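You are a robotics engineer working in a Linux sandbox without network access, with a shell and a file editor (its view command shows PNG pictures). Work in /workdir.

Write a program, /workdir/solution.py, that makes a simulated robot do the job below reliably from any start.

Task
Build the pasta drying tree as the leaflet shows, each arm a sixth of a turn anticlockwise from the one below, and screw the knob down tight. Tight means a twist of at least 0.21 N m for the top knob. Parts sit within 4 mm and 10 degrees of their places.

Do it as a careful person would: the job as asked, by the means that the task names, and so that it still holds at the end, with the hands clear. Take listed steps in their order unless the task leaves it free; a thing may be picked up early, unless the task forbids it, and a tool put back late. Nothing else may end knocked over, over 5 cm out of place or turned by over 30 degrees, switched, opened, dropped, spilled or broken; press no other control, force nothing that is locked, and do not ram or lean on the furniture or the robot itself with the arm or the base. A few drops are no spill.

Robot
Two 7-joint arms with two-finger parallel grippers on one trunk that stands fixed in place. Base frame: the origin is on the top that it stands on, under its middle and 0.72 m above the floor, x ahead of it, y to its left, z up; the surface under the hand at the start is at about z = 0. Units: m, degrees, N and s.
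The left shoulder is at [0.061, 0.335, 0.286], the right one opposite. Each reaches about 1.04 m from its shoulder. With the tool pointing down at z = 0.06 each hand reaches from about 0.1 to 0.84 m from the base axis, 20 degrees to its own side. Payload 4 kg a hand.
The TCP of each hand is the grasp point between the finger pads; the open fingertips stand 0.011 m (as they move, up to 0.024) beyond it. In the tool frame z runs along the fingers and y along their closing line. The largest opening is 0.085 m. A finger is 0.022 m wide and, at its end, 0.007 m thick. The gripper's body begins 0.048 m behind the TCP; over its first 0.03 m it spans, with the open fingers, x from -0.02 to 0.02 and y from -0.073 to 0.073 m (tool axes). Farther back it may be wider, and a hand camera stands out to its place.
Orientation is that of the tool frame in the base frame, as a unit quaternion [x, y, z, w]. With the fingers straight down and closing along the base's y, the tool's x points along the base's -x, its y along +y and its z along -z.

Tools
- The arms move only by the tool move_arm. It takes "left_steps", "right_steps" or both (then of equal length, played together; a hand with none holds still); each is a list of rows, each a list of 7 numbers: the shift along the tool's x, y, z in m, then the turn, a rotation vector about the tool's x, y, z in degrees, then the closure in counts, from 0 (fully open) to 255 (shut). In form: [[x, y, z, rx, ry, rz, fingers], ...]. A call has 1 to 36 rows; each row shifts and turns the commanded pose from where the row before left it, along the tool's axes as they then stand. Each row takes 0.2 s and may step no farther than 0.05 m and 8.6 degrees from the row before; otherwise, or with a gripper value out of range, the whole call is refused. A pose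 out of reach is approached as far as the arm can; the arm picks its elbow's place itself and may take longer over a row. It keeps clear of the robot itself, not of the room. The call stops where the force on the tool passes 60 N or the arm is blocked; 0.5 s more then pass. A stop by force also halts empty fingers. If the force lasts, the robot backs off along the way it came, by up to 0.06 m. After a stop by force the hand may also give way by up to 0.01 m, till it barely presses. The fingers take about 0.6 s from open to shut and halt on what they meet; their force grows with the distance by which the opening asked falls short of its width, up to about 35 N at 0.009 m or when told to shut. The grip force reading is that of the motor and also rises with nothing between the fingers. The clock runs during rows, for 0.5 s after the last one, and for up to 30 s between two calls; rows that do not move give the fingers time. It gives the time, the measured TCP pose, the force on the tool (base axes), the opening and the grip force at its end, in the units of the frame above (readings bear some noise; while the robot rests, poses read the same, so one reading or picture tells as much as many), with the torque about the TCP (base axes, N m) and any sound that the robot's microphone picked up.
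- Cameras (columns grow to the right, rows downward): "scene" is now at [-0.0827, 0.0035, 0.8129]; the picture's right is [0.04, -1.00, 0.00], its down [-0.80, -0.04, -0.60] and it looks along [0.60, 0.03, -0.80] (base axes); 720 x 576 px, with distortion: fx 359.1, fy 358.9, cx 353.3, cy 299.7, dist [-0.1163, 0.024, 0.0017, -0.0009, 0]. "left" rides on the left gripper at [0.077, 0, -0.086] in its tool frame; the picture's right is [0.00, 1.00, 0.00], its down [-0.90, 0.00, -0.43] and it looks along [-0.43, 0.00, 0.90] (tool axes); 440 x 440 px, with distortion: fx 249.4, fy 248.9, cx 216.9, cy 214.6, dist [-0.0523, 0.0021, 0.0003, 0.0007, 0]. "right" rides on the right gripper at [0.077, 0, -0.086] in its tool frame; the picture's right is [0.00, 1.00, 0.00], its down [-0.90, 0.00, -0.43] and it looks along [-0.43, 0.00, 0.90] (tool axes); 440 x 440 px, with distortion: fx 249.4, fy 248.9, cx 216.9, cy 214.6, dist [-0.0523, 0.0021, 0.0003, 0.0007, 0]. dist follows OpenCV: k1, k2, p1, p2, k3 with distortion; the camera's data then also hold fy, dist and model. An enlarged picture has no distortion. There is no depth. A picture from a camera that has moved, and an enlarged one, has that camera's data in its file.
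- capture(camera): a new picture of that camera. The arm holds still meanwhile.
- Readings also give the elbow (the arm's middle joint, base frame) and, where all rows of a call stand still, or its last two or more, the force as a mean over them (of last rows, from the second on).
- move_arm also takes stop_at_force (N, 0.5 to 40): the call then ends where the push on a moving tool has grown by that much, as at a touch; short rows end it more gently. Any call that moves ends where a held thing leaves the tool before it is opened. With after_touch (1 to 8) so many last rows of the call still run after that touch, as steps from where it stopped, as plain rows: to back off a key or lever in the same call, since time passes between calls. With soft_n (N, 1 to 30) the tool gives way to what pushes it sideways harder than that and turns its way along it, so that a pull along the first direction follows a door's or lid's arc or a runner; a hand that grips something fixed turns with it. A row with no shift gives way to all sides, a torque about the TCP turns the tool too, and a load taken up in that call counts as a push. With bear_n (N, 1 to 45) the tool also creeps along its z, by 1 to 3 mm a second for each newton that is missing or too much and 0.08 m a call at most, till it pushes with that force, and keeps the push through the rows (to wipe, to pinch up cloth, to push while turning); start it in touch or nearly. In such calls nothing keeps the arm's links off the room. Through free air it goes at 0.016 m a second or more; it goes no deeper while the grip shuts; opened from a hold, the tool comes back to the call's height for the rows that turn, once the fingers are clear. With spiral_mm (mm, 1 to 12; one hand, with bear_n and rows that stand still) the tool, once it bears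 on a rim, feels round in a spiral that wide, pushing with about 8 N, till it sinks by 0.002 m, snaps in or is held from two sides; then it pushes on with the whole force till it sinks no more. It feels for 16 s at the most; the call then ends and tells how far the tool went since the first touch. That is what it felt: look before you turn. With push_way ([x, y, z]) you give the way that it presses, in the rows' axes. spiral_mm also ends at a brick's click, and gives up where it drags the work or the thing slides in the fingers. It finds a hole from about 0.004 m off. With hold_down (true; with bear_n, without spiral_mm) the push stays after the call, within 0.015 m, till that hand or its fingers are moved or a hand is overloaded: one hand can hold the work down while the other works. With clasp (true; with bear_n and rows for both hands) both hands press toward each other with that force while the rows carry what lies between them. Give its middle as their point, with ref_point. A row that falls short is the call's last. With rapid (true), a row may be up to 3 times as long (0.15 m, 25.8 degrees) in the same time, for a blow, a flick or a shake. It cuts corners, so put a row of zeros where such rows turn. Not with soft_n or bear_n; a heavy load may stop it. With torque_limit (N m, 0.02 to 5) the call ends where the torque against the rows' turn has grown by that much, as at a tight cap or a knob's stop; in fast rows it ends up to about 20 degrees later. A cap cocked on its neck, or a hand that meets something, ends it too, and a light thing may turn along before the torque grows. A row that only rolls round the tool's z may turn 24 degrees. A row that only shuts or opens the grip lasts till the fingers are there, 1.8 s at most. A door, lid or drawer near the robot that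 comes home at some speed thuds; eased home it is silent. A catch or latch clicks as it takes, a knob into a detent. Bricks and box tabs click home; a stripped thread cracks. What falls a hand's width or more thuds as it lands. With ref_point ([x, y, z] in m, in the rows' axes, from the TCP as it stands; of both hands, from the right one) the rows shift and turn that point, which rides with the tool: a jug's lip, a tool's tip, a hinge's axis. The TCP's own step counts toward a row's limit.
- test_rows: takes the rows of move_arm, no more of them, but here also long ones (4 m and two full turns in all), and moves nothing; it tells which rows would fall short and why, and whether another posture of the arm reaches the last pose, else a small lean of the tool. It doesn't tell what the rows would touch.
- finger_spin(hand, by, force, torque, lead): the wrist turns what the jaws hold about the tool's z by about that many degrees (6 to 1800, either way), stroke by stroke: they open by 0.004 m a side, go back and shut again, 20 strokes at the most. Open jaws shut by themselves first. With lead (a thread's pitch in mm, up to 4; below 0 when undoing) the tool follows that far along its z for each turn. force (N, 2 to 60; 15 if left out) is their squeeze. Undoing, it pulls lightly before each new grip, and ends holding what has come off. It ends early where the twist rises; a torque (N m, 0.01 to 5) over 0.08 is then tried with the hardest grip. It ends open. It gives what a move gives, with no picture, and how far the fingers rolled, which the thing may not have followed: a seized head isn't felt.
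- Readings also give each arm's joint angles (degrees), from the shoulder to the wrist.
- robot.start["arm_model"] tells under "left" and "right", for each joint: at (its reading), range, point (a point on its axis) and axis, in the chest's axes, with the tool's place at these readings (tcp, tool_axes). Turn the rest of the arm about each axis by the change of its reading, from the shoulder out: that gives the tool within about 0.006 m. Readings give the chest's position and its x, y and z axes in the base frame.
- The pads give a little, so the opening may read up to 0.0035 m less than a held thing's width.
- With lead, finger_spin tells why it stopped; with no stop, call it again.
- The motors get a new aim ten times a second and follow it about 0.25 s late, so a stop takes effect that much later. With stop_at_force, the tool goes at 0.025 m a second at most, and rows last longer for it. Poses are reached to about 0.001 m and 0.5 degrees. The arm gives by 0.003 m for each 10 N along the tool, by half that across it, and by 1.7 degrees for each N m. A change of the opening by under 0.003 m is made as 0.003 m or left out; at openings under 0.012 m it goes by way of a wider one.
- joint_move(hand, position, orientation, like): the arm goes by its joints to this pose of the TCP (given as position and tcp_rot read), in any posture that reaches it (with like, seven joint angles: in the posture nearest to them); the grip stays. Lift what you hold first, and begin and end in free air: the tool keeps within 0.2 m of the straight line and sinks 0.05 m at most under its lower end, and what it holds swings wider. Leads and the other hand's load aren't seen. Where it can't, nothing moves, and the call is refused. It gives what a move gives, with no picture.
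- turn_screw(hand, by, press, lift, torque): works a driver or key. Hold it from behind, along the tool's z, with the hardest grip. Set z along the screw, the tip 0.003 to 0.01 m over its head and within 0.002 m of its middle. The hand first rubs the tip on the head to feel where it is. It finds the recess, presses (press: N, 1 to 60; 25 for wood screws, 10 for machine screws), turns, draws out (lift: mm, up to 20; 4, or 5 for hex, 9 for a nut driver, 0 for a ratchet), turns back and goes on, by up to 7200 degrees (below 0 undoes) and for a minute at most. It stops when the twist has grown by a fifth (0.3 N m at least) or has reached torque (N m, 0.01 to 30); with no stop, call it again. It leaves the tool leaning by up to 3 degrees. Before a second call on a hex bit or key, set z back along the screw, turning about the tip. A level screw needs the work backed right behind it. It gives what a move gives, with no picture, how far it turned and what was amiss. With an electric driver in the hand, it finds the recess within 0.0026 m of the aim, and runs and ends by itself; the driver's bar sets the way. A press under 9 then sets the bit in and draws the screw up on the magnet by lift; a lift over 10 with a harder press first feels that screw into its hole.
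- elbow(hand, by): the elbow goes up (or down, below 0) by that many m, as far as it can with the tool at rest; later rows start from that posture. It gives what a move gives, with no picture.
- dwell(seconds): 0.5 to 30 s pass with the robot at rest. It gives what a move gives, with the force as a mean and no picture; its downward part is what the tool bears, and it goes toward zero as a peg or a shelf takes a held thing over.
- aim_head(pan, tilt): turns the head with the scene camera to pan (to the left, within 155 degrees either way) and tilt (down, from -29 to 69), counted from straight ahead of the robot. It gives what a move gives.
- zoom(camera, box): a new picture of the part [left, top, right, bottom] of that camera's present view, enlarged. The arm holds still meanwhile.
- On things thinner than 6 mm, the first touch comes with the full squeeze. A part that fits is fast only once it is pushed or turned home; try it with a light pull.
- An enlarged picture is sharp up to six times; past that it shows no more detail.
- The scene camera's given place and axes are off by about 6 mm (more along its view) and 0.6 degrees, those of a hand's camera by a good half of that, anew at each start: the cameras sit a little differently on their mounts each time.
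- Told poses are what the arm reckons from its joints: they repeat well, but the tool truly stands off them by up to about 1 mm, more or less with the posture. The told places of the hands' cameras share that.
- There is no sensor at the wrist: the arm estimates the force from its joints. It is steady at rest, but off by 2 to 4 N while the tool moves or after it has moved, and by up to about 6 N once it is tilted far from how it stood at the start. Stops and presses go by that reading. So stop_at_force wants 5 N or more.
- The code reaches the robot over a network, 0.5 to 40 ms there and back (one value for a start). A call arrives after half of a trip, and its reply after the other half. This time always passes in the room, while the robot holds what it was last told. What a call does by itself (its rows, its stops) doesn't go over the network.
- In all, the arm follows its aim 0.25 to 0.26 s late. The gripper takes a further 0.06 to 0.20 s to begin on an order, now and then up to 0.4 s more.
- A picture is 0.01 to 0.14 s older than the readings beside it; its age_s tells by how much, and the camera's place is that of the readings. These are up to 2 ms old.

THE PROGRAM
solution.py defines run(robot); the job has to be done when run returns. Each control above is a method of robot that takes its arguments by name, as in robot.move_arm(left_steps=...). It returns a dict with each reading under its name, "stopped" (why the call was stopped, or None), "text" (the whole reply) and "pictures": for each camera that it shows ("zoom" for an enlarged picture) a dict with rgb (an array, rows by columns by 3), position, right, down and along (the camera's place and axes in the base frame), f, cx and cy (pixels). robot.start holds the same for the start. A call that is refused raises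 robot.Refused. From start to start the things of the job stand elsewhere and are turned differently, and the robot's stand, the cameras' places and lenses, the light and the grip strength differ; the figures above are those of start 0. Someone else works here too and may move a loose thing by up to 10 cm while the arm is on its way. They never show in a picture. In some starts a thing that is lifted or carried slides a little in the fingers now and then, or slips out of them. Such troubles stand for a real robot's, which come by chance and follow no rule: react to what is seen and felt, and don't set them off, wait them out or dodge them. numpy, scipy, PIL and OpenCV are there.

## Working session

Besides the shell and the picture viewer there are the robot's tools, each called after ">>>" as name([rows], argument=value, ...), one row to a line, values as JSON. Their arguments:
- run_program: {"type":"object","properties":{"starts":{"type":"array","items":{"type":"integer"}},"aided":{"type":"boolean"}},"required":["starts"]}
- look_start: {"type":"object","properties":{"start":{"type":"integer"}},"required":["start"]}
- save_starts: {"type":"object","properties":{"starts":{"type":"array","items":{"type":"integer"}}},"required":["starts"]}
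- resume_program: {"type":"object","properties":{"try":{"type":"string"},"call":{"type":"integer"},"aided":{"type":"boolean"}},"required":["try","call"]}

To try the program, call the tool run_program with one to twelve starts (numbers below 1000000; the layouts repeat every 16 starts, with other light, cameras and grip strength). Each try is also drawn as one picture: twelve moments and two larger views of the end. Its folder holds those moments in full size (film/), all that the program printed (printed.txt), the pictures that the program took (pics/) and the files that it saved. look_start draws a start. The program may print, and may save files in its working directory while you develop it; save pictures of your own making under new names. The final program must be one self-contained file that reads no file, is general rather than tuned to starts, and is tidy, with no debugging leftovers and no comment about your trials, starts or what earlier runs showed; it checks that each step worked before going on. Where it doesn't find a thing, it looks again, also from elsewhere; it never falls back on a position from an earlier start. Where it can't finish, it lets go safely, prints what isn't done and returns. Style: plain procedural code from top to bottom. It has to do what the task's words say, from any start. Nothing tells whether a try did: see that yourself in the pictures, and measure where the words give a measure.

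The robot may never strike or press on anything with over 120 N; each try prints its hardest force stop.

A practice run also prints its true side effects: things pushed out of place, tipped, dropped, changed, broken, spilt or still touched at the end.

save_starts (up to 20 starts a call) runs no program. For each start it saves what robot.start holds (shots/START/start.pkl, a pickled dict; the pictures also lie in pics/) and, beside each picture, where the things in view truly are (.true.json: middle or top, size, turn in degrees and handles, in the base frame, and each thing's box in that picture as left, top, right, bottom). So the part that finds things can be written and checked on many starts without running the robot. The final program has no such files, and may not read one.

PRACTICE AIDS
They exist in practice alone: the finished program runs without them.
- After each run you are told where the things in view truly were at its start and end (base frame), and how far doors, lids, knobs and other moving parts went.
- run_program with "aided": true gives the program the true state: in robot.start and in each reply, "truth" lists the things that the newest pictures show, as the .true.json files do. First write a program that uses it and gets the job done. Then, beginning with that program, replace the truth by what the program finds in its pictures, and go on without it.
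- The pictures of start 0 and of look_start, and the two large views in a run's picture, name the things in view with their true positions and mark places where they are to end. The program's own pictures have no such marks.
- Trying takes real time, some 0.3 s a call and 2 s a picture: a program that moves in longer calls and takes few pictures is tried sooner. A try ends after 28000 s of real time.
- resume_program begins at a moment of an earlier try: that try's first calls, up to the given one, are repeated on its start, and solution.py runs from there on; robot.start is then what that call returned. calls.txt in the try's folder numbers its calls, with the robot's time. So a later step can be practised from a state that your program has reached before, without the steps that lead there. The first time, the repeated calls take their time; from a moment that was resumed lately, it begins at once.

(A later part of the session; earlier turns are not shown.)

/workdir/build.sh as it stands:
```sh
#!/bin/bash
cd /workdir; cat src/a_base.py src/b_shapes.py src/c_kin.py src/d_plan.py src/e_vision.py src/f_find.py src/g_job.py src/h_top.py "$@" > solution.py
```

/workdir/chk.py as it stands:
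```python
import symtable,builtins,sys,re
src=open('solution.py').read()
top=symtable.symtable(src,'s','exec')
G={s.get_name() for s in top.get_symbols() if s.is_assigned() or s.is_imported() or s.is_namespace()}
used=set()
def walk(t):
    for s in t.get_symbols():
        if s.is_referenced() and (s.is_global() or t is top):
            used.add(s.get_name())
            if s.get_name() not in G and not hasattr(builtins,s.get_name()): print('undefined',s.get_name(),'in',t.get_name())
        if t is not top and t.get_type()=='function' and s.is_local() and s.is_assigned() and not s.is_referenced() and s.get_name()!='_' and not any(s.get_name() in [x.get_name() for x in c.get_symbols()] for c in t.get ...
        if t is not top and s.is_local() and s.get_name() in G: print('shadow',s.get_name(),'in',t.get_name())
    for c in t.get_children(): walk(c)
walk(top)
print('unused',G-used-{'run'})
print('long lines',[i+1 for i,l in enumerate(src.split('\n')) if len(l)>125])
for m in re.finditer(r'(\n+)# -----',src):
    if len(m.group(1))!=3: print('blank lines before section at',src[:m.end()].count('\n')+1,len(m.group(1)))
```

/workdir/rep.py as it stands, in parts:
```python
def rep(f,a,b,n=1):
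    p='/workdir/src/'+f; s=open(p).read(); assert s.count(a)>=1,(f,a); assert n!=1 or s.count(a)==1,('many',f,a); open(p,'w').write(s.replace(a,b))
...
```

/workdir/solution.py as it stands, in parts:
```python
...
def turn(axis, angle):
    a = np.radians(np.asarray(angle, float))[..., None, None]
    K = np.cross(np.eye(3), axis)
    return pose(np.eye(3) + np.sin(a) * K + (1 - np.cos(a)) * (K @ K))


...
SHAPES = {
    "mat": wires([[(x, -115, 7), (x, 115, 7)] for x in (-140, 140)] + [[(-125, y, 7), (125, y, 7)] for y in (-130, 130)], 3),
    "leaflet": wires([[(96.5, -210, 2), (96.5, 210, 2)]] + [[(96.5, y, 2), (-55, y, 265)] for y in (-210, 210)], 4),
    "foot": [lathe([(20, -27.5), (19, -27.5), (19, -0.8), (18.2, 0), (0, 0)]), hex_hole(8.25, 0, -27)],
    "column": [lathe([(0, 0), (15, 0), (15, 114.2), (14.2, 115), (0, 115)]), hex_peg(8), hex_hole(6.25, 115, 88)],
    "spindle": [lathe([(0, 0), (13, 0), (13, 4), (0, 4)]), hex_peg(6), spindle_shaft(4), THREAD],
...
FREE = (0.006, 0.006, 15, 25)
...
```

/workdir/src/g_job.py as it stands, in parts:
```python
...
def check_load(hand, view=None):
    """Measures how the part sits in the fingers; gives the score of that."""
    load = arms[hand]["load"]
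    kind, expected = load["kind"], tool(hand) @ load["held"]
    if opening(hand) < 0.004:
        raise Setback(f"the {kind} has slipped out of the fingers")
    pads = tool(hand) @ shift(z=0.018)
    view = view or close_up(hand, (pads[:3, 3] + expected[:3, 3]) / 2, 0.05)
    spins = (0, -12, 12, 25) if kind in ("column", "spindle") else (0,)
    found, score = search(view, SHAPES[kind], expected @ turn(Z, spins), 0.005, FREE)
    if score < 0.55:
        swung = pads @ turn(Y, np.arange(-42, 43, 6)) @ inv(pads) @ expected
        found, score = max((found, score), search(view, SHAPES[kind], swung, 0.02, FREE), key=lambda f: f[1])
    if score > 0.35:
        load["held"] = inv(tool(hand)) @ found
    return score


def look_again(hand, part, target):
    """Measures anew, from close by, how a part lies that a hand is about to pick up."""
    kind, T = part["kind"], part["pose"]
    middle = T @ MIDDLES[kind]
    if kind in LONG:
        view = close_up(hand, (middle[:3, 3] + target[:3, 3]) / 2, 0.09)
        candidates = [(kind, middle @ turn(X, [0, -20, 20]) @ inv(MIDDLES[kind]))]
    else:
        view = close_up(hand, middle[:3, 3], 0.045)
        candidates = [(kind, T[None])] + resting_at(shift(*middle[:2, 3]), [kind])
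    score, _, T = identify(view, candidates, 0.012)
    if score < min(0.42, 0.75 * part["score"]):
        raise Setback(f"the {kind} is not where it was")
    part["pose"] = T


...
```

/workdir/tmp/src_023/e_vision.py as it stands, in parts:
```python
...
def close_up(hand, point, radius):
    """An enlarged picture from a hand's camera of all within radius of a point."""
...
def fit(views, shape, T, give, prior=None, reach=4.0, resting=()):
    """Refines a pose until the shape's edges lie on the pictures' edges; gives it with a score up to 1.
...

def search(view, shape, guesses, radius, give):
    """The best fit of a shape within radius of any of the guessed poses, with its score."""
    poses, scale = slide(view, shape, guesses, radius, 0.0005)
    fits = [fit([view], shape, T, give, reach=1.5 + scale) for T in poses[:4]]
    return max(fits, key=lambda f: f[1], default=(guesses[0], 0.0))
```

```bash
cd /workdir && cat src/f_find.py; cat tmp/roll.py
```

```text
# ---------------------------------------------------------------- finding things by their colour

def whole_view(camera):
    height, width = now["robot"].start["pictures"][camera]["rgb"].shape[:2]
    return zoom(camera, [0, 0, width, height])


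def spot_depth(level, radius):
    """How much darker each pixel is than what lies within radius on both sides of it, along every line."""
    filled = []
    for way in np.round(radius * turn(Z, np.arange(0, 180, 15))[:, :2, 0]).astype(int):
        line = cv2.line(np.zeros((2 * radius + 1,) * 2, np.uint8), (radius - way).tolist(), (radius + way).tolist(), 1)
        filled.append(cv2.morphologyEx(level, cv2.MORPH_CLOSE, line))
    return np.min(filled, 0) - level


def colour_map(view, colour):
    """Up to 1, how blue or grey each pixel is, or how much paler or darker than what is round it."""
    red, green, blue = np.log(view["smooth"] + 4).transpose(2, 0, 1).copy()
    warmth = red - blue
    warmth -= np.median(np.append(warmth[warmth > 0.3], 0.6)) - 0.6    # the room's wood shows the light's cast
    scale = view["f"] / view["pose"][2, 3]
    if colour == "blue":
        return np.clip((-0.22 - warmth) / 0.1, -1, 1)
    if colour == "grey":
        return np.clip((0.26 - abs(warmth)) / 0.08, -1, 1)
    if colour == "dark":
        return np.clip(spot_depth(green, int(0.03 * scale)) / 0.4, 0, 1) * np.clip((warmth - 0.05) / 0.2, 0, 1)
    around = np.log(cv2.medianBlur(view["rgb"][..., 1].copy(), 2 * int(0.04 * scale) + 1) + 4.0)
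    return np.clip((green - around) / 0.25, 0, 1) * np.clip((warmth + 0.35) / 0.15, 0, 1)


def colour_at(views, colour, points, screens):
    """The mean colour value at a grid of points, of the views in which no hand or ball hides them."""
    total, count = 0, 0
    for view in views:
        clear = np.ones(view["rgb"].shape[:2], np.float32)
        depths = carry(inv(view["pose"]), screens[:, :3])[:, 2]
        for pixel, depth, radius in zip(project(view, screens[:, :3]), depths, screens[:, 3]):
            if depth > 0.16:
                cv2.circle(clear, pixel.astype(int).tolist(), int(1.15 * radius * view["f"] / depth) + 1, 0, -1)
        pixels = project(view, points)
        seen = sample(clear, pixels)
        seen[seen > 0] *= unhidden(view, points[seen > 0]) * (3 if view["hand"] else 1)
        total, count = total + seen * sample(colour_map(view, colour).astype(np.float32), pixels), count + seen
    return total / np.maximum(count, 1)


def stencil(half_length, half_width, corner, margin, height, count=50):
    """Points and their weights on a line inside a rounded rectangle and on one outside it."""
    x, y = grid(*[np.arange(-h - 2 * margin, h + 2 * margin, margin / 4) for h in (half_length, half_width)])
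    beyond = np.column_stack([abs(x) - half_length + corner, abs(y) - half_width + corner])
    distance = norm(np.maximum(beyond, 0), axis=1) + np.minimum(beyond.max(1), 0) - corner
    lines = []
    for sign in (1, -1):
        line = np.flatnonzero(abs(distance + sign * margin) < margin / 7)
        line = np.random.default_rng(0).permutation(line)[:count]
        lines.append(np.column_stack([x[line], y[line], height + 0 * line, 0 * line + sign / len(line)]))
    return np.vstack(lines)


def scan(views, colour, marks, yaws, middle, half, pitch, screens):
    """Tries a stencil at all yaws and all places within half of middle; gives the best ones with their votes."""
    span, size = int(norm(marks[:, :2], axis=1).max() / pitch) + 1, 2 * int(half / pitch) + 1
    steps = (np.arange(size + 2 * span) - span - size // 2) * pitch
    x, y = np.meshgrid(middle[0] + steps, middle[1] + steps, indexing="ij")
    maps = {z: colour_at(views, colour, np.stack([x, y, z + 0 * x], -1), screens) for z in set(marks[:, 2])}
    votes = np.zeros((len(yaws), size, size), np.float32)
    for k, yaw in enumerate(yaws):
        cells = np.round(carry(turn(Z, yaw), marks[:, :3])[:, :2] / pitch).astype(int) + span
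        for (i, j), (z, weight) in zip(cells, marks[:, 2:].tolist()):
            votes[k] += weight * maps[z][i:i + size, j:j + size]
    best = votes.max(0)
    peaks = np.argwhere((best == cv2.dilate(best, np.ones((9, 9), np.uint8))) & (best > 0.3))
    peaks = sorted(peaks.tolist(), key=lambda p: -best[p[0], p[1]])
    return [(best[i, j], upright((x[i + span, 0], y[0, j + span], 0), yaws[votes[:, i, j].argmax()])) for i, j in peaks]


def leaflet_marks():
    """The leaflet's stencil: its base plate, and the board that slopes back from the plate's front."""
    plate = stencil(0.0965, 0.21, 0, 0.016, 0)
    y, z = grid([-0.228, -0.195, -0.1, 0, 0.1, 0.195, 0.228], [0.08, 0.16, 0.245])
    weights = np.where(abs(y) > 0.21, -1 / 12, 1 / 30)
    return np.vstack([plate, np.column_stack([0.0965 - 0.575 * z, y, z, weights])]) * [1, 1, 1, 2 / 3]


# ---------------------------------------------------------------- the layout

def calibrate(hand):
    """Measures how the camera sits on the hand, from the finger pads in its picture."""
    set_fingers(hand, OPEN)
    pads, T = pad_edges(opening(hand)), tool(hand)
    views = [close_up(hand, point, radius) for point, radius in
             zip(carry(T, np.array([[0, 0, -0.01], [0, 0.045, -0.008], [0, -0.045, -0.008]])), (0.08, 0.033, 0.033))]
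    for view in views:
        view["hands"] = []
    camera, give = views[0]["pose"], (0.01, 0.01, 0.4, 0.4)
    seen = search(views[0], pads, pose(place=np.outer([0, -4, 4, -8, 8], camera[:3, 2]) / 1000) @ T, 0.014, give)[0]
    seen, score = fit(views[1:], pads, seen, give, prior=T)
    if score < 0.55:
        raise Setback(f"the {hand} camera does not make out its fingers")
    arms[hand]["mount"] = inv(views[0]["told"]) @ T @ inv(seen) @ camera


def robot_balls(above=0.0):
    """The head's pole and the arms' posts, these up to so far above the shoulders."""
    posts = [chain([*arm["points"][0, :2], 0], [*arm["points"][0, :2], arm["points"][1, 2] + above], 0.06, 0.04)
             for arm in arms.values()]
    return np.vstack(posts + [chain((0, 0, 0), now["robot"].start["pictures"]["scene"]["position"], 0.05, 0.04)])


def note_leaflet(T, margin):
    """Notes where the leaflet stands; its board, the head's pole and the arms' posts are to be kept clear of."""
    y, z = grid(np.linspace(-0.2, 0.2, 15), np.linspace(0, 0.25, 11))
    board = carry(T, np.column_stack([0.071 + margin - 0.575 * z, y, z]))
    world.update(leaflet=T, fixed=np.vstack([robot_balls(0.3), balls(board, 0.028)]))


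def find_layout():
    """Finds the two mats and the leaflet."""
    views = [whole_view(camera) for camera in ("scene", *HANDS)]
    screens = np.vstack([robot_balls()] + [body_of(hand) for hand in HANDS])
    region, yaws = ((0.3, 0), 0.8, 0.008, screens), np.arange(-45, 45, 3)
    mats = []
    for vote, T in scan(views, "blue", stencil(*MAT_HALF, 0.01, 0.016, MAT_TOP), yaws, *region):
        if vote > 0.8 and all(apart(T, other)[0] > 0.25 for other in mats):
            mats.append(T)
    leaflets = scan(views[:1], "grey", leaflet_marks(), yaws, *region)
    if len(mats) < 2 or not leaflets or leaflets[0][0] < 0.9:
        raise Setback("the mats and the leaflet are not all in view")
    world["mats"] = sorted(mats[:2], key=lambda T: -T[1, 3])
    world["middle"] = (mats[0] + mats[1])[:3, 3] / 2
    world["doubts"] = [T[:3, 3] for T in world["mats"]] + [world["middle"]]
    note_leaflet(leaflets[0][1], 0.014)


# ---------------------------------------------------------------- the loose parts

def all_round(step):
    return turn(Z, np.arange(0, 360, step))


def lengthwise(middle, height, rolls):
    """A long part's poses as it lies along x either way round, from its middle's pose with x along it."""
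    slides, yaws, rolls = grid([0, -0.035, 0.035], [0, 180], rolls)
    return shift(slides, 0, height) @ turn(Z, yaws) @ turn(X, rolls) @ inv(middle)


FLIP = turn(X, 180)
LONG = ("column", "spindle", "arm")
MIDDLES = {"foot": np.eye(4), "column": shift(z=0.0575) @ turn(Y, -90), "spindle": shift(z=0.0745) @ turn(Y, -90),
           "arm": shift(x=0.073), "ring": np.eye(4), "knob": shift(z=0.019)}
RESTS = {    # the ways in which a part may lie at a place, each as a set of guesses
    "foot": [shift(z=SOCKET_TOP) @ turn(Z, np.arange(0, 60, 6))],
    "column": [lengthwise(MIDDLES["column"], 0.015, [0, 20, 40])],
    "spindle": [lengthwise(MIDDLES["spindle"], 0.013, [0, 20, 40])],
    "arm": [lengthwise(MIDDLES["arm"], 0.007, [0]), lengthwise(MIDDLES["arm"], 0.011, [-60, -30, 30, 60, 90])],
    "ring": [shift(z=[0.007]), np.concatenate([shift(z=0.008) @ all_round(24) @ turn(X, tilt) for tilt in (24, 36)]),
             shift(z=0.0125) @ all_round(20)[:9] @ turn(X, 90)],
    "knob": [shift(z=[0.0]), shift(z=[0.038]) @ FLIP, shift(z=0.015) @ all_round(15) @ turn(X, 82) @ inv(MIDDLES["knob"]),
             shift(z=0.02) @ all_round(45) @ turn(X, 20) @ inv(MIDDLES["knob"])],
}
LOOKS = [    # colour, stencil, yaws, least vote, the parts that look like that, and the radius of a close-up
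    ("grey", stencil(0.08, 0.08, 0.08, 0.016, 0.02), [0], 1.0, ["foot"], 0.05),
    ("pale", stencil(0.0575, 0.015, 0, 0.008, 0.022), np.arange(0, 180, 3), 0.55, ["column"], 0.1),
    ("pale", stencil(0.087, 0.0055, 0.0055, 0.005, 0.016), np.arange(0, 180, 2), 0.35, ["arm", "spindle"], 0.125),
    ("dark", stencil(0.014, 0.014, 0.014, 0.008, 0.016), [0], 0.3, ["ring", "knob"], 0.045),
]
SURE = {"foot": 0.55, "column": 0.58, "spindle": 0.49, "arm": 0.62, "ring": 0.52, "knob": 0.55}    # the least likeness
FREE = (0.006, 0.006, 15, 25)


def middle_of(part):
    return (part["pose"] @ MIDDLES[part["kind"]])[:3, 3]


def misses(part):
    """How often a hand has come up empty at the place of a loose part."""
    body = bulk(part["kind"], part["pose"])[:, :3]
    return sum(norm(body - T[:3, 3], axis=1).min() < 0.035 for T in world["misses"])


def missing(kind):
    """How many parts of a kind are not built in, not held and not known to lie somewhere."""
    known = (world["built"] + [part for part in world["loose"] if misses(part) < 2]
             + [arm["load"] for arm in arms.values() if arm["load"]])
    return sum(k == kind for k, _ in [("foot", 0)] + STEPS) - sum(part["kind"] == kind for part in known)


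def doubt(place):
    """Forgets the loose parts round a place, so that the next survey looks there."""
    world["loose"] = [p for p in world["loose"] if norm(middle_of(p)[:2] - place[:2]) > 0.13]
    world["doubts"].append(place)


def on_table(points):
    off = points - world["middle"]
    return (abs(off[..., 0] + 0.2) < 0.4) & (abs(off[..., 1]) < 0.62)


def surface(kind):
    return np.concatenate([s["edges"][0] for s in SHAPES[kind]])


def grounded(view, kind, T):
    """The lowest pose near T in which a part rests on what is under it and looks much the same in a view."""
    middle = T @ MIDDLES[kind]
    sight, turns = middle[:3, 3] - view["pose"][:3, 3], [pose(middle[:3, :3])]
    if abs(T[2, 2]) > 0.96:
        turns.append(turn(Z, heading(T)) @ (FLIP if T[2, 2] < 0 else np.eye(4)))
    if kind in LONG:
        turns = np.concatenate([turn(unit(np.cross(Z, middle[:3, 0])), np.arange(-6, 6.1, 0.5)) @ R for R in turns])
    middles = pose(place=middle[:3, 3]) @ np.array(turns)
    for _ in range(2):
        points = carry(middles @ inv(MIDDLES[kind]), surface(kind)[::2])
        gaps = (points[..., 2] - support(points, 0.003)).min(1) - FOOT_TOP * (kind == "foot")
        middles = pose(place=np.outer(gaps / abs(sight[2]), sight)) @ middles
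    return middles[middles[:, 2, 3].argmin()] @ inv(MIDDLES[kind])


def fit_lying(view, kind, T, reach):
    resting = carry(MIDDLES[kind], np.outer([-0.07, 0.07] if kind in LONG else [0], X))
    return fit([view], SHAPES[kind], grounded(view, kind, T), FREE, reach=reach, resting=resting)[0]


def likeness(view, kind, T):
    """Up to 1, how well the edges of a part at T show, in the mean and in their rarest direction."""
    points, ways = outline(view, SHAPES[kind], T)
    if len(points) < 12:
        return 0.0
    pixels, normals = edge_normals(view, T, points, ways)
    offset, strength = nearest_edges(view, pixels, normals, 1.2)
    hits = strength * np.exp(-0.5 * offset ** 2)
    weights = (normals @ np.linalg.eigh(normals.T @ normals)[1][:, 0]) ** 4
    return np.sqrt(hits.mean() * min(hits.mean(), weights @ hits / weights.sum()))


def coloured_like(view, kind, T):
    """Whether the picture shows the part's steel, pale wood or dark wood inside its outline."""
    points, _, one, two = np.concatenate([s["edges"] for s in SHAPES[kind]], 1)
    inner = project(view, carry(T, points - 0.0015 * unit(one + two)))
    colour = np.median(sample(view["smooth"], inner[None])[0], 0)
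    red, green, blue = np.log(colour + 4) - world["wood"]
    if kind in ("foot", "spindle"):
        return red - blue < -0.35
    if kind in LONG:
        return colour[0] > 240 or (red - blue > -0.55 and green > -0.1)
    return red - blue > -0.55 and green < 0.55


def far_fetched(view, kind, T):
    """Whether a ring or knob would lean with no edge to lean on, or a ring show as a mere rectangle."""
    if kind == "ring" and abs(T[:3, 2] @ unit((T - view["pose"])[:3, 3])) < 0.25:
        return True
    on_edge = np.ptp(support(carry(T, surface(kind)))) > 0
    return kind in ("ring", "knob") and 0.3 < abs(T[2, 2]) < (0.75 if on_edge else 0.98)


def resting_at(place, kinds):
    """The ways in which parts of these kinds may lie at a place, as pairs of a kind and guesses."""
    base = shift(z=support(place[None, :3, 3])[0]) @ place
    return [(kind, base @ guesses) for kind in kinds for guesses in RESTS[kind]]


def identify(view, candidates, radius):
    """Which of the candidates, slid by up to radius, a view shows: score, kind and pose."""
    small, best = halved(view), (0, 0.0, None, None)
    for kind, guesses in candidates:
        poses, scale = slide(small, SHAPES[kind], guesses, radius, 0.0008)
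        for T in poses[:5]:
            T = fit_lying(small, kind, fit_lying(small, kind, T, 1.5 + scale), 2.0)
            score = likeness(small, kind, T) - 0.25 * (not coloured_like(view, kind, T)) - 0.15 * far_fetched(view, kind, T)
            merit = (score - 0.25) * np.sqrt(len(outline(view, SHAPES[kind], T)[0]))
            if merit > best[0]:
                best = (merit, score, kind, T)
    _, score, kind, T = best
    return score, kind, grounded(view, kind, fit_lying(view, kind, T, 2.0)) if kind else None


def is_known(points, reach):
    """Whether most of these points are within reach of what is known to stand on the table."""
    known = obstacles(without=next(iter(world["built"]), None))
    return (cdist(points, known[:, :3]) < known[:, 3] + reach).any(1).mean() > 0.5


def note_part(hand, mark, kinds, radius):
    """Takes a close look at a mark and notes the part that lies there, or a hint of it; tells whether it is sure."""
    view = close_up(hand, mark[:3, 3] + 0.02 * Z, radius)
    score, kind, T = identify(view, resting_at(mark, kinds), 0.024)
    if not kind or score < SURE[kind] - 0.2:
        return False
    part, shown = dict(kind=kind, pose=T, score=score), unhidden(view, carry(T, surface(kind))).mean()
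    if score < SURE[kind] or shown < 0.8:
        world["hints"].append(dict(part, merit=(min(score - SURE[kind], 0) + 0.2) * shown ** 2))
        return False
    if kind == "foot":
        world["built"].append(dict(kind=kind, pose=upright([*T[:2, 3], SOCKET_TOP], heading(T))))
    elif not is_known(bulk(kind, T)[:, :3], 0):
        world["loose"].append(part)
    return True


def open_hints():
    """The hints of parts that are still missing, first those that several pictures agree on."""
    def backing(hint):
        same = [h for h in hints if h["kind"] == hint["kind"] and norm(middle_of(h) - middle_of(hint)) < 0.006]
        return sum(sorted(h["merit"] for h in same)[-3:]) + hint["merit"]

    hints = [h for h in world["hints"] if missing(h["kind"]) > 0 and not is_known(bulk(h["kind"], h["pose"])[:, :3], 0)]
    return sorted(hints, key=backing, reverse=True)


def measure_layout(view, spot):
    """Measures the mat under a hand's camera, and the leaflet if enough of it shows."""
    spins, give = turn(Z, [0, -2, 2, -4, 4]), (0.02, 0.0003, 0.02, 3)
    for i, mat in enumerate(world["mats"]):
        if norm(mat[:2, 3] - spot) < 0.2 and len(outline(view, SHAPES["mat"], mat)[0]) > 200:
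            T, score = search(view, SHAPES["mat"], mat @ spins, 0.025, give)
            if score > 0.5:
                world["mats"][i] = upright(T[:3, 3] * [1, 1, 0], heading(T))
    if len(outline(view, SHAPES["leaflet"], world["leaflet"])[0]) > 90:
        T, score = search(view, SHAPES["leaflet"], world["leaflet"] @ spins, 0.035, give)
        if score > 0.85:
            note_leaflet(upright(T[:3, 3] * [1, 1, 0], heading(T)), 0.001)


def look_over(hand):
    """Notes the parts in view of a hand's camera that are not known yet; gives the view."""
    view, spot = whole_view(hand), tool(hand)[:2, 3]
    colours = np.log(view["smooth"].reshape(-1, 3) + 4)
    world["wood"] = np.median(colours[colours[:, 0] - colours[:, 2] > 0.3], 0)
    measure_layout(view, spot)
    screens = np.vstack([world["fixed"]] + [body_of(h) for h in HANDS]
                        + [bulk(p["kind"], p["pose"]) for p in world["built"][1:]])
    for colour, marks, yaws, least, kinds, radius in LOOKS:
        blanks = 0
        wanted = any(missing(kind) > 0 for kind in kinds)
        for vote, mark in scan([view], colour, marks, yaws, spot, 0.4, 0.0025, screens) if wanted else ():
            points = carry(mark, marks[marks[:, 3] > 0, :3])
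            if vote < least or blanks > 4 or all(missing(kind) <= 0 for kind in kinds):
                break
            if on_table(mark[:3, 3]) and unhidden(view, points).all() and ("foot" in kinds or not is_known(points, 0.006)):
                blanks += not note_part(hand, mark, kinds, radius)
    return view


def hover(spot, height=0.33, tilts=(0, -20, 20), azimuths=range(0, 360, 30)):
    """Brings an empty hand's camera to look down on a spot; tells which hand."""
    azimuth, tilt, rise = grid(azimuths, tilts, [0, 0.12])
    paths = paths_of(pose(place=spot) @ pointing(azimuth, tilt) @ shift(-0.03, 0, -height - rise))
    hand, _ = send_a_hand(paths, OPEN, obstacles(), 0.04, abs(tilt - tilts[0]) / 15 + 15 * rise)
    make_way(OTHER[hand], chain(spot, spot + 0.25 * Z, 0.15, 0.1))
    return hand


def survey():
    """Looks down on the places in doubt, on what may be a part, then on the rest of the table, till all is found."""
    places, visited = world["doubts"] or [T[:3, 3] for T in world["mats"]], [np.full(3, np.inf)]
    world.update(doubts=[], hints=[])
    x, y = grid(np.arange(-0.52, 0.17, 0.04), np.arange(-0.58, 0.59, 0.04))
    unseen = world["middle"] + np.column_stack([x, y, 0 * x])
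    unseen = unseen[cdist(unseen, world["fixed"][:, :3] * [1, 1, 0]).min(1) > 0.07]
    unseen = unseen[np.argsort(cdist(unseen, places).min(1) + np.maximum(-0.25 - unseen[:, 0] + world["middle"][0], 0))]
    while any(missing(kind) > 0 for kind in RESTS) and len(visited) < 30:
        spots = [spot * [1, 1, 0] for spot in places + [middle_of(hint) for hint in open_hints()[:3]] + list(unseen)]
        spot = next((spot for spot in spots if norm(visited - spot, axis=1).min() > 0.06), None)
        if spot is None:
            break
        visited.append(spot)
        try:
            view = look_over(hover(spot, tilts=np.roll([0, -20, 20], world["setbacks"] // 2)))
        except Setback:
            for hand in HANDS:
                get_clear(hand)
            continue
        seen = np.all([unhidden(view, unseen + 0.05 * way) for way in (X, Y, -X, -Y)], 0)
        unseen = unseen[~seen | (norm(unseen - spot, axis=1) > 0.25)]
    while world["built"] and open_hints():
        world["loose"].append(open_hints()[0])


import sys,time; sys.path.insert(0,'/workdir')
from off import *
exec(load('g_job.py','h_top.py'))
np.set_printoptions(precision=1,suppress=True,linewidth=200)
for run in sys.argv[1:]:
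    L=pickle.load(open(f'runs/{run}/log.pkl','rb'))
    for i,l in enumerate(L):
        f=[f for f in l['fits'] if f['kind']=='arm' and f.get('radius')==0.005]
        if not f: continue
        best=max([g for g in l['fits'] if g['kind']=='arm' and g.get('give')==FREE],key=lambda g:g['score'])
        if best['score']>.7: continue
        v=with_gradients(l); E=f[0]['guesses'][0]; t=time.time()
        T,s=search(v,SHAPES['arm'],best['T']@turn(X,np.arange(-75,91,15)),0.006,FREE)
        d=Rotation.from_matrix((inv(best['T'])@T)[:3,:3]).as_rotvec(degrees=True)
        print(run,i,'first %.2f best %.2f rolled %.2f'%(f[0]['score'],best['score'],s),d,(T-best['T'])[:3,3]*1e3,'%.1fs'%(time.time()-t))
```

```bash
cd /workdir && python3 - <<'EOF'
from rep import *
rep('g_job.py','''    found, score = search(view, SHAPES[kind], expected @ turn(Z, spins), 0.005, FREE)
    if score < 0.55:
        swung = pads @ turn(Y, np.arange(-42, 43, 6)) @ inv(pads) @ expected
        found, score = max((found, score), search(view, SHAPES[kind], swung, 0.02, FREE), key=lambda f: f[1])
    if score > 0.35:
''','''    fits = [search(view, SHAPES[kind], expected @ turn(Z, spins), 0.005, FREE)]
    if fits[0][1] < 0.55:
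        swung = pads @ turn(Y, np.arange(-42, 43, 6)) @ inv(pads) @ expected
        fits.append(search(view, SHAPES[kind], swung, 0.02, FREE))
    found, score = best_of(fits)
    if score < 0.7 and kind == "arm":
        rolled = found @ turn(X, np.arange(-75, 91, 15))
        found, score = best_of(fits + [search(view, SHAPES[kind], rolled, 0.006, FREE)])
    if score > 0.35:
''')
rep('g_job.py','''        view = close_up(hand, (middle[:3, 3] + target[:3, 3]) / 2, 0.09)
''','''        view = close_up(hand, (2 * middle[:3, 3] + target[:3, 3]) / 3, 0.105)
''')
rep('e_vision.py','''def search(view, shape, guesses, radius, give):
''','''def best_of(fits):
    return max(fits, key=lambda f: f[1])


def search(view, shape, guesses, radius, give):
''')
rep('e_vision.py','''    fits = [fit([view], shape, T, give, reach=1.5 + scale) for T in poses[:4]]
    return max(fits, key=lambda f: f[1], default=(guesses[0], 0.0))
''','''    return best_of([fit([view], shape, T, give, reach=1.5 + scale) for T in poses[:4]] or [(guesses[0], 0.0)])
''')
EOF
./build.sh && python3 chk.py | grep -v -e shadow -e 'unused local'; wc -l solution.py; cat tb.sh; ls runs | tail -30; for s in 77 78 79; do echo == $s; grep -c '!!' runs/025_start$s/trace.txt; grep '!!' runs/025_start$s/trace.txt; done
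```

```text
unused set()
long lines []
1947 solution.py
#!/bin/bash
# tb.sh RUN before after : trace round setbacks
grep -n -B${2:-3} -A${3:-3} -E '!!|STOP|SOUND|refused' runs/$1/trace.txt | cut -d: -f2- | sed -E 's/^[0-9]+-//' | cut -c1-170
020_start52
020_start56
021_start35
021_start41
021_start42
021_start43
021_start44
021_start46
021_start47
021_start56
022_start35
022_start41
022_start42
022_start56
023_start43
023_start44
023_start46
023_start47
024_start58
024_start59
024_start62
024_start63
025_start65
025_start67
025_start72
025_start73
025_start75
025_start77
025_start78
025_start79
== 77
3
[168 250] !! sight_seat the arm has shifted in the fingers
[342 540] !! settle a move was stopped (stopped in row 3 (right hand): the held thing left the tool; the commanded pose is now the measured one)
[447 717] !! hand_over the knob has shifted in the fingers
== 78
5
[87 113] !! travel a move was stopped (stopped (right hand): the held thing left the tool; the commanded pose is now the measured one)
[100 132] !! settle a move was stopped (stopped in row 3 (right hand): the held thing left the tool; the commanded pose is now the measured one)
[211 315] !! close_on the fingers did not close on the arm
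[231 348] !! settle a move was stopped (stopped in row 3 (right hand): the held thing left the tool; the commanded pose is now the measured one)
[345 538] !! travel a move was stopped (stopped (left hand): the held thing left the tool; the commanded pose is now the measured one)
== 79
10
[310 452] !! close_on the fingers did not close on the ring
[345 498] !! pick no arm is within reach
[349 501] !! pick no arm is within reach
[353 506] !! pick no arm is within reach
[357 510] !! pick no arm is within reach
[361 518] !! pick no arm is within reach
[368 523] !! pick no arm is within reach
[372 534] !! pick no arm is within reach
[376 540] !! pick no arm is within reach
[380 546] !! pick no arm is within reach
```

```bash
cd /workdir && rm -f resume.txt && ./build.sh src/dev.py src/dev2.py && python3 -c "import ast;ast.parse(open('solution.py').read())" && df -h /workdir | tail -1 && du -sh runs
```

```text
/dev/vda        252G  3.2G   78G   4% /
1.8G	runs
```

>>> run_program(starts=[95,88,90,91,80,82,84,86])

```text
start 95: the program ran to its end; ended at 856 s after 433 calls; force stops 0; side effects: none; picture: runs/026_start95/film.png
truly, at the start (base frame, m): pasta tree foot middle [0.456, 0.115, 0.027], turned 86.0 degrees; wooden column middle [0.454, 0.313, 0.023], turned 85.0 degrees; hex spindle middle [0.456, 0.382, 0.022], turned 85.0 degrees; drying arm middle [0.544, -0.388, 0.01], turned 0.0 degrees; spacer ring middle [0.578, 0.321, 0.015], turned -32.0 degrees; drying arm middle [0.495, -0.315, 0.015], turned 2.0 degrees; spacer ring middle [0.572, 0.243, 0.007], turned 31.0 degrees; drying arm middle [0.527, -0.272, 0.015], turned -178.0 degrees; spacer ring middle [0.395, 0.516, 0.015], turned 12.0 degrees; drying arm middle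 [0.492, -0.23, 0.015], turned 2.0 degrees; spacer ring middle [0.508, 0.483, 0.015], turned 128.0 degrees; drying arm middle [0.634, -0.096, 0.012], turned 78.0 degrees; spacer ring middle [0.559, 0.516, 0.015], turned -161.0 degrees; drying arm middle [0.49, -0.144, 0.015], turned 2.0 degrees; top knob middle [0.593, 0.416, 0.027], turned 4.0 degrees; arm board middle [0.51, -0.251, 0.004], turned 92.0 degrees
truly, at the end (base frame, m): pasta tree foot middle [0.456, 0.115, 0.027], turned 86.0 degrees; wooden column middle [0.456, 0.115, 0.098], turned 146.0 degrees; hex spindle middle [0.456, 0.115, 0.243], turned -152.0 degrees; drying arm middle [0.447, 0.042, 0.319], turned -97.0 degrees; spacer ring middle [0.456, 0.114, 0.221], turned -62.0 degrees; drying arm middle [0.388, 0.089, 0.291], turned -159.0 degrees; spacer ring middle [0.455, 0.114, 0.193], turned 33.0 degrees; drying arm middle [0.396, 0.157, 0.263], turned 144.0 degrees; spacer ring middle [0.456, 0.115, 0.249], turned -49.0 degrees; drying arm middle [0.459, 0.188, 0.235], turned 87.0 degrees; spacer ring middle [0.456, 0.115, 0.305], turned 23.0 degrees; drying arm middle [0.52, 0.15, 0.207], turned 29.0 degrees; spacer ring middle [0.455, 0.114, 0.277], turned 164.0 degrees; drying arm middle [0.519, 0.078, 0.179], turned -31.0 degrees; top knob middle [0.456, 0.115, 0.345], turned -96.0 degrees; arm board middle [0.51, -0.25, 0.004], turned 92.0 degrees
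Setback: no clear way for the arm.
The tree is built and its knob is tight.

start 88: the program ran to its end; ended at 736 s after 363 calls; force stops 0; side effects: none; picture: runs/026_start88/film.png
truly, at the start (base frame, m): pasta tree foot middle [0.534, 0.076, 0.027], turned 20.0 degrees; wooden column middle [0.489, 0.313, 0.023], turned 90.0 degrees; hex spindle middle [0.484, 0.382, 0.022], turned 90.0 degrees; drying arm middle [0.564, -0.377, 0.01], turned -10.0 degrees; spacer ring middle [0.337, 0.387, 0.012], turned -77.0 degrees; drying arm middle [0.45, -0.291, 0.015], turned -1.0 degrees; spacer ring middle [0.585, 0.246, 0.007], turned 119.0 degrees; drying arm middle [0.485, -0.249, 0.015], turned 179.0 degrees; spacer ring middle [0.417, 0.436, 0.015], turned 158.0 degrees; drying arm middle [0.452, -0.205, 0.015], turned -1.0 degrees; spacer ring middle [0.631, 0.413, 0.012], turned 109.0 degrees; drying arm middle [0.487, -0.163, 0.015], turned 179.0 degrees; spacer ring middle [0.567, 0.536, 0.015], turned -92.0 degrees; drying arm middle [0.454, -0.12, 0.015], turned -1.0 degrees; top knob middle [0.363, 0.532, 0.027], turned -70.0 degrees; pasta tree leaflet middle [0.197, -0.011, 0.133], turned 94.0 degrees
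truly, at the end (base frame, m): pasta tree foot middle [0.534, 0.076, 0.027], turned 20.0 degrees; wooden column middle [0.534, 0.075, 0.098], turned -163.0 degrees; hex spindle middle [0.534, 0.075, 0.243], turned 143.0 degrees; drying arm middle [0.546, 0.148, 0.319], turned 80.0 degrees; spacer ring middle [0.534, 0.076, 0.249], turned 23.0 degrees; drying arm middle [0.603, 0.098, 0.291], turned 18.0 degrees; spacer ring middle [0.535, 0.076, 0.193], turned 117.0 degrees; drying arm middle [0.59, 0.029, 0.263], turned -40.0 degrees; spacer ring middle [0.534, 0.076, 0.277], turned 157.0 degrees; drying arm middle [0.523, 0.003, 0.235], turned -99.0 degrees; spacer ring middle [0.534, 0.075, 0.221], turned 60.0 degrees; drying arm middle [0.476, 0.12, 0.179], turned 142.0 degrees; spacer ring middle [0.534, 0.076, 0.305], turned -160.0 degrees; drying arm middle [0.467, 0.047, 0.207], turned -158.0 degrees; top knob middle [0.534, 0.075, 0.345], turned -123.0 degrees; arm board middle [0.468, -0.227, 0.004], turned 89.0 degrees
The tree is built and its knob is tight.

start 90: the program ran to its end; ended at 1264 s after 618 calls; force stops 0; side effects: none; picture: runs/026_start90/film.png
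truly, at the start (base frame, m): pasta tree foot middle [0.577, 0.098, 0.027], turned 80.0 degrees; wooden column middle [0.53, 0.346, 0.023], turned 90.0 degrees; hex spindle middle [0.525, 0.415, 0.022], turned 90.0 degrees; drying arm middle [0.589, -0.285, 0.015], turned -179.0 degrees; spacer ring middle [0.59, 0.294, 0.007], turned 31.0 degrees; drying arm middle [0.554, -0.243, 0.015], turned 1.0 degrees; spacer ring middle [0.501, 0.577, 0.012], turned -62.0 degrees; drying arm middle [0.587, -0.199, 0.015], turned -179.0 degrees; spacer ring middle [0.656, 0.409, 0.015], turned 13.0 degrees; drying arm middle [0.552, -0.157, 0.015], turned 1.0 degrees; spacer ring middle [0.368, 0.409, 0.007], turned -32.0 degrees; drying arm middle [0.585, -0.113, 0.015], turned -179.0 degrees; spacer ring middle [0.671, 0.484, 0.013], turned 67.0 degrees; drying arm middle [0.55, -0.071, 0.015], turned 1.0 degrees; top knob middle [0.373, 0.575, 0.019], turned 109.0 degrees; arm board middle [0.569, -0.178, 0.004], turned 91.0 degrees
truly, at the end (base frame, m): pasta tree foot middle [0.577, 0.098, 0.027], turned 80.0 degrees; wooden column middle [0.577, 0.098, 0.098], turned -160.0 degrees; hex spindle middle [0.577, 0.098, 0.243], turned -158.0 degrees; drying arm middle [0.508, 0.074, 0.263], turned -161.0 degrees; spacer ring middle [0.577, 0.098, 0.249], turned 31.0 degrees; drying arm middle [0.52, 0.144, 0.235], turned 141.0 degrees; spacer ring middle [0.577, 0.099, 0.305], turned -137.0 degrees; drying arm middle [0.634, 0.051, 0.319], turned -40.0 degrees; spacer ring middle [0.578, 0.098, 0.193], turned -16.0 degrees; drying arm middle [0.56, 0.027, 0.291], turned -104.0 degrees; spacer ring middle [0.578, 0.097, 0.277], turned 178.0 degrees; drying arm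 middle [0.587, 0.17, 0.207], turned 82.0 degrees; spacer ring middle [0.578, 0.098, 0.221], turned -1.0 degrees; drying arm middle [0.645, 0.126, 0.179], turned 23.0 degrees; top knob middle [0.577, 0.098, 0.345], turned -63.0 degrees; arm board middle [0.578, -0.208, 0.004], turned 97.0 degrees
Setback: the fingers ran into something at the ring.
Setback: the fingers ran into something at the ring.
Setback: the arm has shifted in the fingers.
Setback: the arm can't be made out in the other hand.
Setback: the arm can't be made out in the other hand.
Setback: a move was stopped (stopped (right hand): the held thing left the tool; the commanded pose is now the measured one).
Setback: the fingers did not close on the arm.
Setback: the arm is not where it was.
Setback: the ring lies otherwise than it seemed.
Setback: the ring lies otherwise than it seemed.
Setback: the ring lies otherwise than it seemed.
Setback: the ring lies otherwise than it seemed.
Setback: the ring lies otherwise than it seemed.
Setback: the fingers ran into something at the ring.
Setback: the arm lies otherwise than it seemed.
Setback: the ring lies otherwise than it seemed.
Setback: the ring lies otherwise than it seemed.
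Setback: the ring lies otherwise than it seemed.
Setback: the ring lies otherwise than it seemed.
The tree is built and its knob is tight.

start 91: the program ran to its end; ended at 805 s after 397 calls; force stops 0; side effects: none; picture: runs/026_start91/film.png
truly, at the start (base frame, m): pasta tree foot middle [0.491, -0.023, 0.027], turned 93.0 degrees; wooden column middle [0.468, 0.191, 0.023], turned 91.0 degrees; hex spindle middle [0.462, 0.26, 0.022], turned 91.0 degrees; drying arm middle [0.491, -0.449, 0.015], turned -177.0 degrees; spacer ring middle [0.591, 0.399, 0.015], turned 129.0 degrees; drying arm middle [0.455, -0.408, 0.015], turned 3.0 degrees; spacer ring middle [0.609, 0.351, 0.012], turned -155.0 degrees; drying arm middle [0.487, -0.363, 0.015], turned -177.0 degrees; spacer ring middle [0.577, 0.15, 0.012], turned -18.0 degrees; drying arm middle [0.45, -0.322, 0.015], turned 3.0 degrees; spacer ring middle [0.476, 0.42, 0.013], turned -164.0 degrees; drying arm middle [0.482, -0.277, 0.015], turned -177.0 degrees; spacer ring middle [0.535, 0.407, 0.015], turned -167.0 degrees; drying arm middle [0.446, -0.236, 0.015], turned 3.0 degrees; top knob middle [0.341, 0.347, 0.027], turned 60.0 degrees; arm board middle [0.468, -0.343, 0.004], turned 93.0 degrees
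truly, at the end (base frame, m): pasta tree foot middle [0.491, -0.023, 0.027], turned 93.0 degrees; wooden column middle [0.491, -0.023, 0.098], turned 157.0 degrees; hex spindle middle [0.492, -0.023, 0.243], turned 155.0 degrees; drying arm middle [0.429, -0.061, 0.319], turned -149.0 degrees; spacer ring middle [0.491, -0.023, 0.277], turned 44.0 degrees; drying arm middle [0.429, 0.014, 0.291], turned 149.0 degrees; spacer ring middle [0.491, -0.023, 0.221], turned -175.0 degrees; drying arm middle [0.49, 0.05, 0.263], turned 91.0 degrees; spacer ring middle [0.492, -0.023, 0.193], turned -33.0 degrees; drying arm middle [0.552, 0.018, 0.235], turned 34.0 degrees; spacer ring middle [0.491, -0.023, 0.305], turned 117.0 degrees; drying arm middle [0.558, -0.054, 0.207], turned -26.0 degrees; spacer ring middle [0.491, -0.022, 0.249], turned 131.0 degrees; drying arm middle [0.498, -0.095, 0.179], turned -85.0 degrees; top knob middle [0.492, -0.023, 0.345], turned -166.0 degrees; pasta tree leaflet middle [0.18, -0.004, 0.133], turned 91.0 degrees
The tree is built and its knob is tight.

start 80: the program ran to its end; ended at 963 s after 466 calls; force stops 0; side effects: none; picture: runs/026_start80/film.png
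truly, at the start (base frame, m): pasta tree foot middle [0.594, 0.147, 0.027], turned 100.0 degrees; wooden column middle [0.504, 0.311, 0.023], turned 90.0 degrees; hex spindle middle [0.5, 0.38, 0.022], turned 90.0 degrees; drying arm middle [0.599, -0.334, 0.007], turned 1.0 degrees; spacer ring middle [0.623, 0.541, 0.012], turned -74.0 degrees; drying arm middle [0.515, -0.255, 0.015], turned -3.0 degrees; spacer ring middle [0.564, 0.53, 0.015], turned 104.0 degrees; drying arm middle [0.551, -0.214, 0.015], turned 177.0 degrees; spacer ring middle [0.621, 0.424, 0.015], turned 35.0 degrees; drying arm middle [0.52, -0.169, 0.015], turned -3.0 degrees; spacer ring middle [0.374, 0.413, 0.015], turned 180.0 degrees; drying arm middle [0.556, -0.128, 0.015], turned 177.0 degrees; spacer ring middle [0.544, 0.467, 0.015], turned -136.0 degrees; drying arm middle [0.525, -0.083, 0.015], turned -3.0 degrees; top knob middle [0.627, 0.487, 0.027], turned 71.0 degrees; arm board middle [0.536, -0.191, 0.004], turned 87.0 degrees
truly, at the end (base frame, m): pasta tree foot middle [0.594, 0.147, 0.027], turned 100.0 degrees; wooden column middle [0.594, 0.147, 0.098], turned -144.0 degrees; hex spindle middle [0.594, 0.147, 0.243], turned 162.0 degrees; drying arm middle [0.537, 0.102, 0.319], turned -142.0 degrees; spacer ring middle [0.594, 0.148, 0.305], turned -168.0 degrees; drying arm middle [0.527, 0.176, 0.291], turned 157.0 degrees; spacer ring middle [0.594, 0.147, 0.277], turned 75.0 degrees; drying arm middle [0.584, 0.22, 0.263], turned 98.0 degrees; spacer ring middle [0.593, 0.147, 0.193], turned -5.0 degrees; drying arm middle [0.65, 0.194, 0.235], turned 39.0 degrees; spacer ring middle [0.594, 0.148, 0.249], turned 108.0 degrees; drying arm middle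 [0.662, 0.122, 0.207], turned -20.0 degrees; spacer ring middle [0.594, 0.147, 0.221], turned -174.0 degrees; drying arm middle [0.609, 0.076, 0.179], turned -78.0 degrees; top knob middle [0.594, 0.147, 0.345], turned -105.0 degrees; arm board middle [0.536, -0.191, 0.004], turned 87.0 degrees
Setback: the arm has shifted in the fingers.
Setback: a move was stopped (stopped (right hand): the held thing left the tool; the commanded pose is now the measured one).
The tree is built and its knob is tight.

start 82: the program ran to its end; ended at 798 s after 400 calls; force stops 0; side effects: none; picture: runs/026_start82/film.png
truly, at the start (base frame, m): pasta tree foot middle [0.52, 0.159, 0.027], turned 89.0 degrees; wooden column middle [0.53, 0.346, 0.023], turned 90.0 degrees; hex spindle middle [0.524, 0.415, 0.022], turned 90.0 degrees; drying arm middle [0.564, -0.299, 0.015], turned -180.0 degrees; spacer ring middle [0.656, 0.507, 0.015], turned -152.0 degrees; drying arm middle [0.53, -0.257, 0.015], turned 0.0 degrees; spacer ring middle [0.666, 0.566, 0.012], turned 141.0 degrees; drying arm middle [0.564, -0.213, 0.015], turned -180.0 degrees; spacer ring middle [0.369, 0.579, 0.007], turned 55.0 degrees; drying arm middle [0.53, -0.171, 0.015], turned 0.0 degrees; spacer ring middle [0.658, 0.306, 0.012], turned -93.0 degrees; drying arm middle [0.564, -0.127, 0.015], turned -180.0 degrees; spacer ring middle [0.534, 0.301, 0.011], turned 23.0 degrees; drying arm middle [0.53, -0.085, 0.015], turned 0.0 degrees; top knob middle [0.563, 0.587, 0.019], turned -112.0 degrees; arm board middle [0.547, -0.192, 0.004], turned 90.0 degrees
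truly, at the end (base frame, m): pasta tree foot middle [0.52, 0.159, 0.027], turned 89.0 degrees; wooden column middle [0.52, 0.158, 0.098], turned -151.0 degrees; hex spindle middle [0.52, 0.158, 0.243], turned 151.0 degrees; drying arm middle [0.455, 0.125, 0.319], turned -153.0 degrees; spacer ring middle [0.52, 0.158, 0.249], turned -178.0 degrees; drying arm middle [0.46, 0.2, 0.291], turned 145.0 degrees; spacer ring middle [0.519, 0.158, 0.277], turned 54.0 degrees; drying arm middle [0.525, 0.231, 0.263], turned 86.0 degrees; spacer ring middle [0.521, 0.158, 0.305], turned 30.0 degrees; drying arm middle [0.583, 0.195, 0.235], turned 30.0 degrees; spacer ring middle [0.52, 0.158, 0.221], turned -94.0 degrees; drying arm middle [0.585, 0.124, 0.207], turned -28.0 degrees; spacer ring middle [0.519, 0.158, 0.193], turned 32.0 degrees; drying arm middle [0.523, 0.085, 0.179], turned -88.0 degrees; top knob middle [0.52, 0.158, 0.345], turned -168.0 degrees; arm board middle [0.547, -0.192, 0.004], turned 90.0 degrees
The tree is built and its knob is tight.

start 84: the program ran to its end; ended at 915 s after 462 calls; force stops 0; side effects: none; picture: runs/026_start84/film.png
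truly, at the start (base frame, m): pasta tree foot middle [0.475, 0.113, 0.027], turned 103.0 degrees; wooden column middle [0.484, 0.307, 0.023], turned 92.0 degrees; hex spindle middle [0.477, 0.376, 0.022], turned 92.0 degrees; drying arm middle [0.487, -0.369, 0.015], turned 176.0 degrees; spacer ring middle [0.366, 0.243, 0.007], turned 109.0 degrees; drying arm middle [0.456, -0.323, 0.015], turned -4.0 degrees; spacer ring middle [0.598, 0.44, 0.015], turned 35.0 degrees; drying arm middle [0.493, -0.283, 0.015], turned 176.0 degrees; spacer ring middle [0.614, 0.531, 0.012], turned 32.0 degrees; drying arm middle [0.462, -0.238, 0.015], turned -4.0 degrees; spacer ring middle [0.62, 0.273, 0.011], turned 60.0 degrees; drying arm middle [0.499, -0.197, 0.015], turned 176.0 degrees; spacer ring middle [0.598, 0.321, 0.015], turned 118.0 degrees; drying arm middle [0.468, -0.152, 0.015], turned -4.0 degrees; top knob middle [0.419, 0.491, 0.027], turned -64.0 degrees; arm board middle [0.478, -0.26, 0.004], turned 86.0 degrees
truly, at the end (base frame, m): pasta tree foot middle [0.476, 0.114, 0.027], turned 101.0 degrees; wooden column middle [0.476, 0.114, 0.098], turned 158.0 degrees; hex spindle middle [0.476, 0.114, 0.243], turned 162.0 degrees; drying arm middle [0.42, 0.068, 0.319], turned -141.0 degrees; spacer ring middle [0.476, 0.113, 0.193], turned 115.0 degrees; drying arm middle [0.409, 0.142, 0.291], turned 157.0 degrees; spacer ring middle [0.475, 0.113, 0.277], turned -17.0 degrees; drying arm middle [0.464, 0.186, 0.263], turned 99.0 degrees; spacer ring middle [0.476, 0.113, 0.305], turned -24.0 degrees; drying arm middle [0.533, 0.16, 0.235], turned 39.0 degrees; spacer ring middle [0.476, 0.114, 0.221], turned 37.0 degrees; drying arm middle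 [0.544, 0.088, 0.207], turned -21.0 degrees; spacer ring middle [0.476, 0.113, 0.249], turned 67.0 degrees; drying arm middle [0.497, 0.043, 0.179], turned -74.0 degrees; top knob middle [0.476, 0.114, 0.345], turned -170.0 degrees; arm board middle [0.478, -0.26, 0.004], turned 86.0 degrees
Setback: a move was stopped (stopped (left hand): the held thing left the tool; the commanded pose is now the measured one).
Setback: the arm has shifted in the fingers.
Setback: the arm has shifted in the fingers.
Setback: the arm has shifted in the fingers.
The tree is built and its knob is tight.

start 86: the program ran to its end; ended at 1007 s after 500 calls; force stops 0; side effects: none; picture: runs/026_start86/film.png
truly, at the start (base frame, m): pasta tree foot middle [0.465, 0.028, 0.027], turned 80.0 degrees; wooden column middle [0.499, 0.19, 0.023], turned 88.0 degrees; hex spindle middle [0.497, 0.259, 0.022], turned 88.0 degrees; drying arm middle [0.57, -0.48, 0.014], turned -174.0 degrees; spacer ring middle [0.328, 0.147, 0.007], turned 95.0 degrees; drying arm middle [0.336, -0.48, 0.013], turned 165.0 degrees; spacer ring middle [0.632, 0.263, 0.015], turned -130.0 degrees; drying arm middle [0.483, -0.381, 0.015], turned -180.0 degrees; spacer ring middle [0.464, 0.399, 0.015], turned -110.0 degrees; drying arm middle [0.449, -0.338, 0.015], turned 0.0 degrees; spacer ring middle [0.589, 0.42, 0.011], turned 148.0 degrees; drying arm middle [0.598, -0.235, 0.013], turned 93.0 degrees; spacer ring middle [0.598, 0.196, 0.015], turned 5.0 degrees; drying arm middle [0.449, -0.252, 0.015], turned 0.0 degrees; top knob middle [0.338, 0.324, 0.015], turned 88.0 degrees; arm board middle [0.466, -0.359, 0.004], turned 90.0 degrees
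truly, at the end (base frame, m): pasta tree foot middle [0.465, 0.028, 0.027], turned 80.0 degrees; wooden column middle [0.465, 0.028, 0.098], turned 21.0 degrees; hex spindle middle [0.465, 0.028, 0.243], turned 138.0 degrees; drying arm middle [0.408, 0.073, 0.263], turned 142.0 degrees; spacer ring middle [0.464, 0.028, 0.193], turned 111.0 degrees; drying arm middle [0.395, 0.006, 0.291], turned -163.0 degrees; spacer ring middle [0.465, 0.028, 0.249], turned -156.0 degrees; drying arm middle [0.479, 0.099, 0.235], turned 79.0 degrees; spacer ring middle [0.465, 0.028, 0.277], turned 136.0 degrees; drying arm middle [0.45, -0.044, 0.319], turned -102.0 degrees; spacer ring middle [0.465, 0.027, 0.305], turned 67.0 degrees; drying arm middle [0.534, 0.053, 0.207], turned 20.0 degrees; spacer ring middle [0.465, 0.028, 0.221], turned -30.0 degrees; drying arm middle [0.52, -0.02, 0.179], turned -41.0 degrees; top knob middle [0.465, 0.028, 0.345], turned 113.0 degrees; arm board middle [0.466, -0.359, 0.004], turned 90.0 degrees
Setback: a move was stopped (stopped in row 3 (right hand): the held thing left the tool; the commanded pose is now the measured one).
Setback: the knob has shifted in the fingers.
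Setback: the knob has shifted in the fingers.
The tree is built and its knob is tight.
```

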